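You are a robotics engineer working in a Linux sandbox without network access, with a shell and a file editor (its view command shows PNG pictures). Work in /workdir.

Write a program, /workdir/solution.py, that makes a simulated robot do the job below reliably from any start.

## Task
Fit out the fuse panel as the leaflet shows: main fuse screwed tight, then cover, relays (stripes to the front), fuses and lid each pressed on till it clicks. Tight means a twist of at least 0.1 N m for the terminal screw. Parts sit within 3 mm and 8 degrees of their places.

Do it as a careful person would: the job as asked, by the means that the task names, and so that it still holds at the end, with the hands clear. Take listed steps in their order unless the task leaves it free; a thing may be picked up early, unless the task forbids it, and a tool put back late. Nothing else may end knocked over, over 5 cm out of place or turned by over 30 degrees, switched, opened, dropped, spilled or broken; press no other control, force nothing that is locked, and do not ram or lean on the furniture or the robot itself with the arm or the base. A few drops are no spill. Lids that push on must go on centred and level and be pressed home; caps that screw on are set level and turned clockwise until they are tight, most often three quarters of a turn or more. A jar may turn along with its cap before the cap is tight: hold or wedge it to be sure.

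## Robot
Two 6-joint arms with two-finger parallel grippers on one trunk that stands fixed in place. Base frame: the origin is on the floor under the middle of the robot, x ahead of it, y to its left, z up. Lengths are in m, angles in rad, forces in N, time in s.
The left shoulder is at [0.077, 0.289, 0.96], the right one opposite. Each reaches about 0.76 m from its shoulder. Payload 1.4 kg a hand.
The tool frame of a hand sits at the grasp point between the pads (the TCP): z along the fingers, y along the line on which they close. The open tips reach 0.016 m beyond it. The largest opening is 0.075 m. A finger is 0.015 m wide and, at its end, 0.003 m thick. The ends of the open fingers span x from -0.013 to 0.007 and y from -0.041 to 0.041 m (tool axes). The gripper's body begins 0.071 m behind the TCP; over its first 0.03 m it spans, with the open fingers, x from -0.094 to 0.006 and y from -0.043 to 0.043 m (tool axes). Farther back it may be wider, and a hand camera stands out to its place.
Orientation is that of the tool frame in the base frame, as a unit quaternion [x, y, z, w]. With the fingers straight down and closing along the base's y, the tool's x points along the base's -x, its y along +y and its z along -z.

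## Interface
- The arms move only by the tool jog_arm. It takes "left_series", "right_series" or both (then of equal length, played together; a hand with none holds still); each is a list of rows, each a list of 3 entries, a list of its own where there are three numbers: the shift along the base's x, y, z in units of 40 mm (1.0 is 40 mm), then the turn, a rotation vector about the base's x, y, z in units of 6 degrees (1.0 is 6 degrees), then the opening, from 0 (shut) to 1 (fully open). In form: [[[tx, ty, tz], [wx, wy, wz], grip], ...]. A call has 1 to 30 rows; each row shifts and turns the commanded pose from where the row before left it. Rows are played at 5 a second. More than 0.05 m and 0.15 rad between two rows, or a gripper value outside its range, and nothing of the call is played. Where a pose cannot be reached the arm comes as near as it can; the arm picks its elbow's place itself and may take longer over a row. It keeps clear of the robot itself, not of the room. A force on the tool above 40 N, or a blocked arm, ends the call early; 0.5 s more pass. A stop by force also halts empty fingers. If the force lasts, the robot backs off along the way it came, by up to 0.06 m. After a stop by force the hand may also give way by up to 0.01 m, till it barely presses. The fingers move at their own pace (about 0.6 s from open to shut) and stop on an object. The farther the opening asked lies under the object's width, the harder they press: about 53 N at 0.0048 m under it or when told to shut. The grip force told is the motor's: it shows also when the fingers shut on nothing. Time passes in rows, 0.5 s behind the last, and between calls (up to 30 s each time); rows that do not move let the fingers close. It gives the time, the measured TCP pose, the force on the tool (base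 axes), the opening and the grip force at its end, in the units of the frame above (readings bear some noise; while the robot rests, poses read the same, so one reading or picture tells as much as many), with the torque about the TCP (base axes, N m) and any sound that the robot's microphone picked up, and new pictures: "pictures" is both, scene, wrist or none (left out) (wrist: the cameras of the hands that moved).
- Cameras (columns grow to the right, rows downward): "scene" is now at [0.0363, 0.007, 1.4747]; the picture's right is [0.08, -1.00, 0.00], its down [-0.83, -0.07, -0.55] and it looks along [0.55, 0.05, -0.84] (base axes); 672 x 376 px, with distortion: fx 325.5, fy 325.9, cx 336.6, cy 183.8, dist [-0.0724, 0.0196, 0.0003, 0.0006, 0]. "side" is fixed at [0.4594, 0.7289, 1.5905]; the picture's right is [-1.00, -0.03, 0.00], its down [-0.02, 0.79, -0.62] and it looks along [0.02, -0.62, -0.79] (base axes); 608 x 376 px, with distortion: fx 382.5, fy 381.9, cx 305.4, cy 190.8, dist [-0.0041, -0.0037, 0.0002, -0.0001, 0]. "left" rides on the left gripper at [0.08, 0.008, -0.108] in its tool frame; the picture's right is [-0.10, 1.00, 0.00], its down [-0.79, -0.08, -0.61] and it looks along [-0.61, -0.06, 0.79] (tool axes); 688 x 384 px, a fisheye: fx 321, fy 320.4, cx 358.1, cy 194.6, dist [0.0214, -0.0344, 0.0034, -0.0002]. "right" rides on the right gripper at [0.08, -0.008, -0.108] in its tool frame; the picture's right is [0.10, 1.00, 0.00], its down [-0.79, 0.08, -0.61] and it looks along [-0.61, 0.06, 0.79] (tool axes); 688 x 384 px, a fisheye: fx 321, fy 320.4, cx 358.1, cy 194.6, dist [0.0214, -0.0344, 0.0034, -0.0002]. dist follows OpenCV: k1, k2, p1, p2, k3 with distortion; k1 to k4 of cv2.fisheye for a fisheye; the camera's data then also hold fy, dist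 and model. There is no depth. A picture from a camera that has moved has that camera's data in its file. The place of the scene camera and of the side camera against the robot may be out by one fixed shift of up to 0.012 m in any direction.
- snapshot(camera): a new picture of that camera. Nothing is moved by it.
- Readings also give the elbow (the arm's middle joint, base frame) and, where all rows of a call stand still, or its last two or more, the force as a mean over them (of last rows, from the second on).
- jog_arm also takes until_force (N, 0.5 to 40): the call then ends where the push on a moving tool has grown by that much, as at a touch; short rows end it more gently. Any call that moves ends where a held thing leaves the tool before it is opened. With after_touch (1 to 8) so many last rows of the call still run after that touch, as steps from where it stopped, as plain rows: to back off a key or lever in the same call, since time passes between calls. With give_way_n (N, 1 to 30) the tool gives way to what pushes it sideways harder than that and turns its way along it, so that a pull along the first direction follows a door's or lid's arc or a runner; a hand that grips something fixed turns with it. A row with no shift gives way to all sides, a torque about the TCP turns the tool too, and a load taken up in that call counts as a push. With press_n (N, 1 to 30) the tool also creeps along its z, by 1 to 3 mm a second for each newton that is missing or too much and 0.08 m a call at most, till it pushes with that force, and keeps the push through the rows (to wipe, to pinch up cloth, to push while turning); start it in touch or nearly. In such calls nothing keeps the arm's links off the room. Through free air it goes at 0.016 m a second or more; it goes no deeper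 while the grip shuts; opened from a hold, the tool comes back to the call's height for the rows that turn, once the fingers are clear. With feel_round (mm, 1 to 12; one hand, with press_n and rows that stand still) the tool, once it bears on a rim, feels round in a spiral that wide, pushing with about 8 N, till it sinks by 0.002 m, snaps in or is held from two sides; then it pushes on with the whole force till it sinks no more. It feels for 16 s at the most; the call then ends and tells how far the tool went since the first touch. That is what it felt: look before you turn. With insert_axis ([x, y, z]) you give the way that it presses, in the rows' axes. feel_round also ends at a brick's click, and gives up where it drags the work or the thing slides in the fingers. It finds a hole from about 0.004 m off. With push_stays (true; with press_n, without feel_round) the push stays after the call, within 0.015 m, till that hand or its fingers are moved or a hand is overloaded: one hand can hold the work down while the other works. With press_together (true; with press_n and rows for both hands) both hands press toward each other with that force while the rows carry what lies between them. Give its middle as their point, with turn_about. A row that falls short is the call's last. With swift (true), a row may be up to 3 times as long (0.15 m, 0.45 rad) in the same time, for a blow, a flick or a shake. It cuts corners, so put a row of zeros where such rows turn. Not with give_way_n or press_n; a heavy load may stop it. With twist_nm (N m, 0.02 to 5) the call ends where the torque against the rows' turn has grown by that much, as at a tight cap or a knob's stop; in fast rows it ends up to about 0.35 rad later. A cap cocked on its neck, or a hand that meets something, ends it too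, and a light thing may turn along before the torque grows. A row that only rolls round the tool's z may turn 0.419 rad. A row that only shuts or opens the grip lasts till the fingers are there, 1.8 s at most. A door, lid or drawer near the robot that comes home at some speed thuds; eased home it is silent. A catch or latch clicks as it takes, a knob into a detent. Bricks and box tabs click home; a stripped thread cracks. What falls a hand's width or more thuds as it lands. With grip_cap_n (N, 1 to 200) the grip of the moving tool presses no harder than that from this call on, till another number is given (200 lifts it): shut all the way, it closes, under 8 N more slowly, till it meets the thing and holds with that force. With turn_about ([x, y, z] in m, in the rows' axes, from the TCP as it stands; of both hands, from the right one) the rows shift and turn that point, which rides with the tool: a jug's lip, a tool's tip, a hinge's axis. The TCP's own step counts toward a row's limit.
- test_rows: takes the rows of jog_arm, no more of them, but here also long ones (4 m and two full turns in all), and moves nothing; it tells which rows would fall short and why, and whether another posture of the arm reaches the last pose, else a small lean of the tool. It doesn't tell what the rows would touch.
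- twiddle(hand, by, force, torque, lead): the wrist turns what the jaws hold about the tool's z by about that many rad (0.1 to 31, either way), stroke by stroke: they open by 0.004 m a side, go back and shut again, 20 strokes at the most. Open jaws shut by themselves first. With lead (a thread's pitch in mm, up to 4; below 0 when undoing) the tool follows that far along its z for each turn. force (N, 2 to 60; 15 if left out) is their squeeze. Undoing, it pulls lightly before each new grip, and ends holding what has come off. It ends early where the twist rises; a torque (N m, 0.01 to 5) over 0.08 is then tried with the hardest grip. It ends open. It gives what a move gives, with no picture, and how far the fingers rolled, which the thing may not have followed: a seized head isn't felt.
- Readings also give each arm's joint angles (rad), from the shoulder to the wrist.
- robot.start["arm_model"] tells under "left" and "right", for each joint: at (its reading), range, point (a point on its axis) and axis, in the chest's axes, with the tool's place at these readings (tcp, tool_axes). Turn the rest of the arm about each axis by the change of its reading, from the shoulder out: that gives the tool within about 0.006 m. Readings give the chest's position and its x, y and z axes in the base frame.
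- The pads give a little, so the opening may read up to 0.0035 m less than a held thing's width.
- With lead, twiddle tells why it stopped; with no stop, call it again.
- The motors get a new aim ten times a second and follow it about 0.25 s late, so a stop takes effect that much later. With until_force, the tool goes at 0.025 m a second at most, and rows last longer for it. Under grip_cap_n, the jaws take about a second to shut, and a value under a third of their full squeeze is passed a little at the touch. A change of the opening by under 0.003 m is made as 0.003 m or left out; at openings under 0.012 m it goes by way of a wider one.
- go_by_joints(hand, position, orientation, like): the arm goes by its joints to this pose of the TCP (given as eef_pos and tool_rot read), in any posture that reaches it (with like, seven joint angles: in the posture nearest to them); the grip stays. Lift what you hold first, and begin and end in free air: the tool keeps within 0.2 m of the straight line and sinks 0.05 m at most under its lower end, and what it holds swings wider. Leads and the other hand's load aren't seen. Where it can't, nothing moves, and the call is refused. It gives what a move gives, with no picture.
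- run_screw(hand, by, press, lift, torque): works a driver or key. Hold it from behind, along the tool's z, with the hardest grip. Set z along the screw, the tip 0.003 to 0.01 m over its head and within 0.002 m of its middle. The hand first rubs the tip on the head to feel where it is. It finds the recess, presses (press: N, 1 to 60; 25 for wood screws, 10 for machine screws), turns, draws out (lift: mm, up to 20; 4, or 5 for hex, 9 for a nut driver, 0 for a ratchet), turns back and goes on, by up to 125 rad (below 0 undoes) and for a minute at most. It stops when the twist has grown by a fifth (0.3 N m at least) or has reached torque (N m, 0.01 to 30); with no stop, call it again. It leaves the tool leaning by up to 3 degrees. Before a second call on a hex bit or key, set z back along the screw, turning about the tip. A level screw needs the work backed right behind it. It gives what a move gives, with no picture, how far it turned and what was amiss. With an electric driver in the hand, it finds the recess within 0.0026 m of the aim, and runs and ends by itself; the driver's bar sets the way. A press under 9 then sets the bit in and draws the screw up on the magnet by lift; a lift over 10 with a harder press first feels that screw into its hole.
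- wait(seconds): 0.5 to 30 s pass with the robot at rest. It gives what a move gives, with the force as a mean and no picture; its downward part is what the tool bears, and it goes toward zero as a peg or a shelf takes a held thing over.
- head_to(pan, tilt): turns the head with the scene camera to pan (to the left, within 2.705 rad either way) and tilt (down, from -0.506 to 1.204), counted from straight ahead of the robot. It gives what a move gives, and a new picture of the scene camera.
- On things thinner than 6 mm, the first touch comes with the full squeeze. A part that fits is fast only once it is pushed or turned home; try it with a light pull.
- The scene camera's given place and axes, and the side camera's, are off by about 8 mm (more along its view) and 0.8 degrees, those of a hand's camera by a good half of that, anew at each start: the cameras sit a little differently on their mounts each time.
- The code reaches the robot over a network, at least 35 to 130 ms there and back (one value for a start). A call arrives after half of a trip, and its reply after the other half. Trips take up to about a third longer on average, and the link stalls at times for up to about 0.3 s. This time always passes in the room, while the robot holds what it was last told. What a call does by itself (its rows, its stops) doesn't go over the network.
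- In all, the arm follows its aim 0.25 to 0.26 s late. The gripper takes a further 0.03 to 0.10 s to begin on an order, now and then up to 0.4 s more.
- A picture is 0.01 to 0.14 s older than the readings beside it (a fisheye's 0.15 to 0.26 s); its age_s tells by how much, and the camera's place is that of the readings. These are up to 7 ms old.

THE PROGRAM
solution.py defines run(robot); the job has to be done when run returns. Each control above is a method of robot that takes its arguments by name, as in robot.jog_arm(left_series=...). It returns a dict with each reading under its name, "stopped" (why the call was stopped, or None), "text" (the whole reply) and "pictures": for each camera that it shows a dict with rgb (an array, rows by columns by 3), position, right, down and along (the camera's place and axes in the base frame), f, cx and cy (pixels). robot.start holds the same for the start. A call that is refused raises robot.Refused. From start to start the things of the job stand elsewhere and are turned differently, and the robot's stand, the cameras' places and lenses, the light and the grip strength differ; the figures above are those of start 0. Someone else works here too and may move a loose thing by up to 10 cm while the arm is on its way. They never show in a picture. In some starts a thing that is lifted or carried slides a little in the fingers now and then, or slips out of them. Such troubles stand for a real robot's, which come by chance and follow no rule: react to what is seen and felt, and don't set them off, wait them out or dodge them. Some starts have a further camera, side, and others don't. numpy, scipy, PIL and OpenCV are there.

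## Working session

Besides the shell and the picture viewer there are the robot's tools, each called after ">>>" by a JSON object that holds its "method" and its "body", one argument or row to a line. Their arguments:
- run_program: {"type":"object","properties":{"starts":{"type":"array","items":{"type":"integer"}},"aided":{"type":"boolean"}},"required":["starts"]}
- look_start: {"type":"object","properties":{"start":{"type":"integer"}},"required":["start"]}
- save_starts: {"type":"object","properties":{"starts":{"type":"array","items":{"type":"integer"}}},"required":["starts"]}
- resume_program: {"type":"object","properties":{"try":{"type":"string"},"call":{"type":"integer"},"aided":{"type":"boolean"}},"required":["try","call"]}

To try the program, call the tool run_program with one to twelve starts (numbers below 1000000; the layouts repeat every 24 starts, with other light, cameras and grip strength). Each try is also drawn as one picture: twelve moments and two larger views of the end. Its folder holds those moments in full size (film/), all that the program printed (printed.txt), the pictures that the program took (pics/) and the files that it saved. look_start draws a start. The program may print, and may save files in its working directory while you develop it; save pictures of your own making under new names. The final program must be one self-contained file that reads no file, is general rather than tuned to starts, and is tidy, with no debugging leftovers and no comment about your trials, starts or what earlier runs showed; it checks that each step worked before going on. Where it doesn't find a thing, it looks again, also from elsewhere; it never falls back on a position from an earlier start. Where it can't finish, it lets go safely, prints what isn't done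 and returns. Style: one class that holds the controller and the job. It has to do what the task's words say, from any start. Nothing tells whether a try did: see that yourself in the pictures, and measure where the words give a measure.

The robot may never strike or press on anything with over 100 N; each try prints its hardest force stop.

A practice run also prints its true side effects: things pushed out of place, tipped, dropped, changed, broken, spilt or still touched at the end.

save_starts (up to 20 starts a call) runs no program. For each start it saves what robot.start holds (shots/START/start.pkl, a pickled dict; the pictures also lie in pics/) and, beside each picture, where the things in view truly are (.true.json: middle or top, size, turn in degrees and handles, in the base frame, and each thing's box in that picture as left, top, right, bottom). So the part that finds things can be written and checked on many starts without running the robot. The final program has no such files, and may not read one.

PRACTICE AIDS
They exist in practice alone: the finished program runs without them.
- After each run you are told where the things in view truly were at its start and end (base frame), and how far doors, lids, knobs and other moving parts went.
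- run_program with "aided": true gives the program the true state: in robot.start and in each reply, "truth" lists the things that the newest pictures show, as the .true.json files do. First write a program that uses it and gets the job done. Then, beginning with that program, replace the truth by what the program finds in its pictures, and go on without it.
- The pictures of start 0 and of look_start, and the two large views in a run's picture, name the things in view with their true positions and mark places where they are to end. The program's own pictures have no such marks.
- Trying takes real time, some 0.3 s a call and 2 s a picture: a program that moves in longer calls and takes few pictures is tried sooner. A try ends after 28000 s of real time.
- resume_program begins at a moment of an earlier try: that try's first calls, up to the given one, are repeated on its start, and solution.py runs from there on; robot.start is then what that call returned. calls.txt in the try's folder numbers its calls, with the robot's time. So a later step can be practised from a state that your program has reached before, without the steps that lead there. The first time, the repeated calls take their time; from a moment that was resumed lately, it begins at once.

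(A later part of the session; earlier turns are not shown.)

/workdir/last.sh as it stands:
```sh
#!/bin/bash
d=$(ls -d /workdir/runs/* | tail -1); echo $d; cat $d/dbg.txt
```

```bash
cd /workdir; ./last.sh
```

```text
/workdir/runs/025_start16
[171] locate panel 0.57 221 [0.34 0.68 0.33] [-0.05 -0.09 -0.13]
[171] fit driver 0.73 90 [ 0.66 -0.03  0.03] [-0.06 -0.52  0.01]
[171] over 318.70 tip [ 0.22 -2.79 -3.42] yaw 87.71 lean [0.45 1.33] F [ 0.13 -0.07 -0.83] tw -0.0207 [(-30.0, 0.79, 0)]
[172] down 320.30 tip [-0.86  0.91 -7.90] yaw 87.70 lean [ 0.47 -0.07] F [ 0.10 -1.30  8.00] tw 0.0394 [(-30.0, 0.79, 0)]
[173] turned 321.90 tip [-0.98  1.81 -9.33] yaw 69.88 lean [ 0.52 -0.34] F [-0.05 -1.51  7.77] tw 0.0278 [(-28.0, 0.79, 0)]
[173] CHECKPOINT entered call 173 t 321.90 real 19.50
[174] to 65 323.10 tip [-0.60  1.21 -9.71] yaw 65.23 lean [ 0.44 -0.32] F [-0.28 -1.15  7.48] tw 0.0089 [(-33.0, 0.79, 0)]
[175] to 60 324.20 tip [-0.60  1.85 -9.68] yaw 59.97 lean [ 0.31 -0.19] F [-0.40 -1.50  7.12] tw 0.0286 [(-38.0, 0.79, 0)]
[176] to 55 325.40 tip [-0.81  1.88 -9.82] yaw 55.06 lean [ 0.54 -0.15] F [-0.47 -1.38  7.21] tw -0.0314 [(-43.0, 0.79, 0)]
[177] to 50 326.60 tip [-0.28  1.55 -9.81] yaw 50.25 lean [ 0.37 -0.19] F [-0.61 -1.71  8.38] tw -0.0032 [(-48.0, 0.79, 0)]
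[178] to 45 327.70 tip [-0.18  1.45 -9.96] yaw 45.02 lean [ 0.23 -0.17] F [-1.87 -1.49  7.79] tw 0.0038 [(-53.0, 0.79, 0)]
[179] to 40 328.90 tip [  0.08   1.33 -10.22] yaw 40.27 lean [0.06 0.02] F [-1.79 -1.90  8.73] tw 0.0304 [(-58.0, 0.79, 0)]
[180] to 35 330.10 tip [  0.33   1.39 -10.25] yaw 35.41 lean [-0.07  0.02] F [-1.95 -1.15  7.70] tw -0.0063 [(-63.0, 0.79, 0)]
[181] to 30 331.20 tip [  0.53   1.24 -10.08] yaw 30.18 lean [-0.04 -0.15] F [-0.66 -0.82  6.82] tw -0.0019 [(-68.0, 0.79, 0)]
[182] to 25 332.40 tip [  0.99   0.67 -10.00] yaw 25.41 lean [-0.13  0.25] F [-0.85 -0.59  4.99] tw 0.0494 [(-72.0, 0.79, 0)]
[183] to 20 333.60 tip [  0.71   1.17 -10.30] yaw 20.29 lean [-0.17  0.07] F [-0.81 -0.94  6.48] tw 0.0470 [(-72.0, 0.79, 0)]
[184] to 15 334.80 tip [  0.73   0.86 -10.01] yaw 15.49 lean [0.05 0.22] F [-0.82 -1.33  3.74] tw 0.0636 [(-75.0, 0.79, 0)]
[185] to 10 335.90 tip [ 1.07  0.30 -9.88] yaw 10.63 lean [-0.22  0.39] F [-0.08 -0.34  4.64] tw 0.13 [(-80.0, 0.79, 0)]
[186] to 5 337.10 tip [ 1.18  0.41 -9.85] yaw 5.86 lean [-0.16  0.52] F [-0.89 -1.45  3.85] tw 0.14 [(-84.0, 0.79, 0)]
[187] to 0 338.30 tip [ 0.97  0.46 -9.79] yaw 1.25 lean [-0.02  0.60] F [-0.11 -1.31  4.07] tw 0.21 [(-89.0, 0.79, 0)]
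[188] to -5 339.50 tip [ 1.17 -0.02 -9.66] yaw -3.41 lean [0.08 0.53] F [-0.59 -1.68  4.28] tw 0.28 [(-94.0, 0.79, 0)]
[189] to -10 340.60 tip [ 1.33 -0.30 -9.75] yaw -8.41 lean [-0.02  1.06] F [-1.17 -2.21  4.91] tw 0.38 [(-99.0, 0.79, 0)]
[190] to -15 341.80 tip [ 1.29 -0.13 -9.55] yaw -13.47 lean [0.23 0.91] F [-0.17 -2.25  3.95] tw 0.41 [(-103.0, 0.79, 0)]
[191] to -20 343.00 tip [ 1.28 -0.56 -9.25] yaw -18.25 lean [0.37 1.19] F [-0.07 -2.20  4.42] tw 0.51 [(-108.0, 0.79, 0)]
[192] back 344.60 tip [  1.84  -0.95 -10.00] yaw -1.65 lean [-0.44 -0.30] F [0.00 1.12 5.35] tw -0.30 [(-101.0, 0.79, 0)]
[193] locate panel 0.61 75 [-1.13 -0.77 -1.04] [-0.11  0.11  0.04]
[193] fit driver 0.71 83 [1.12 0.02 0.01] [ 0.02 -0.86 -0.00]
```

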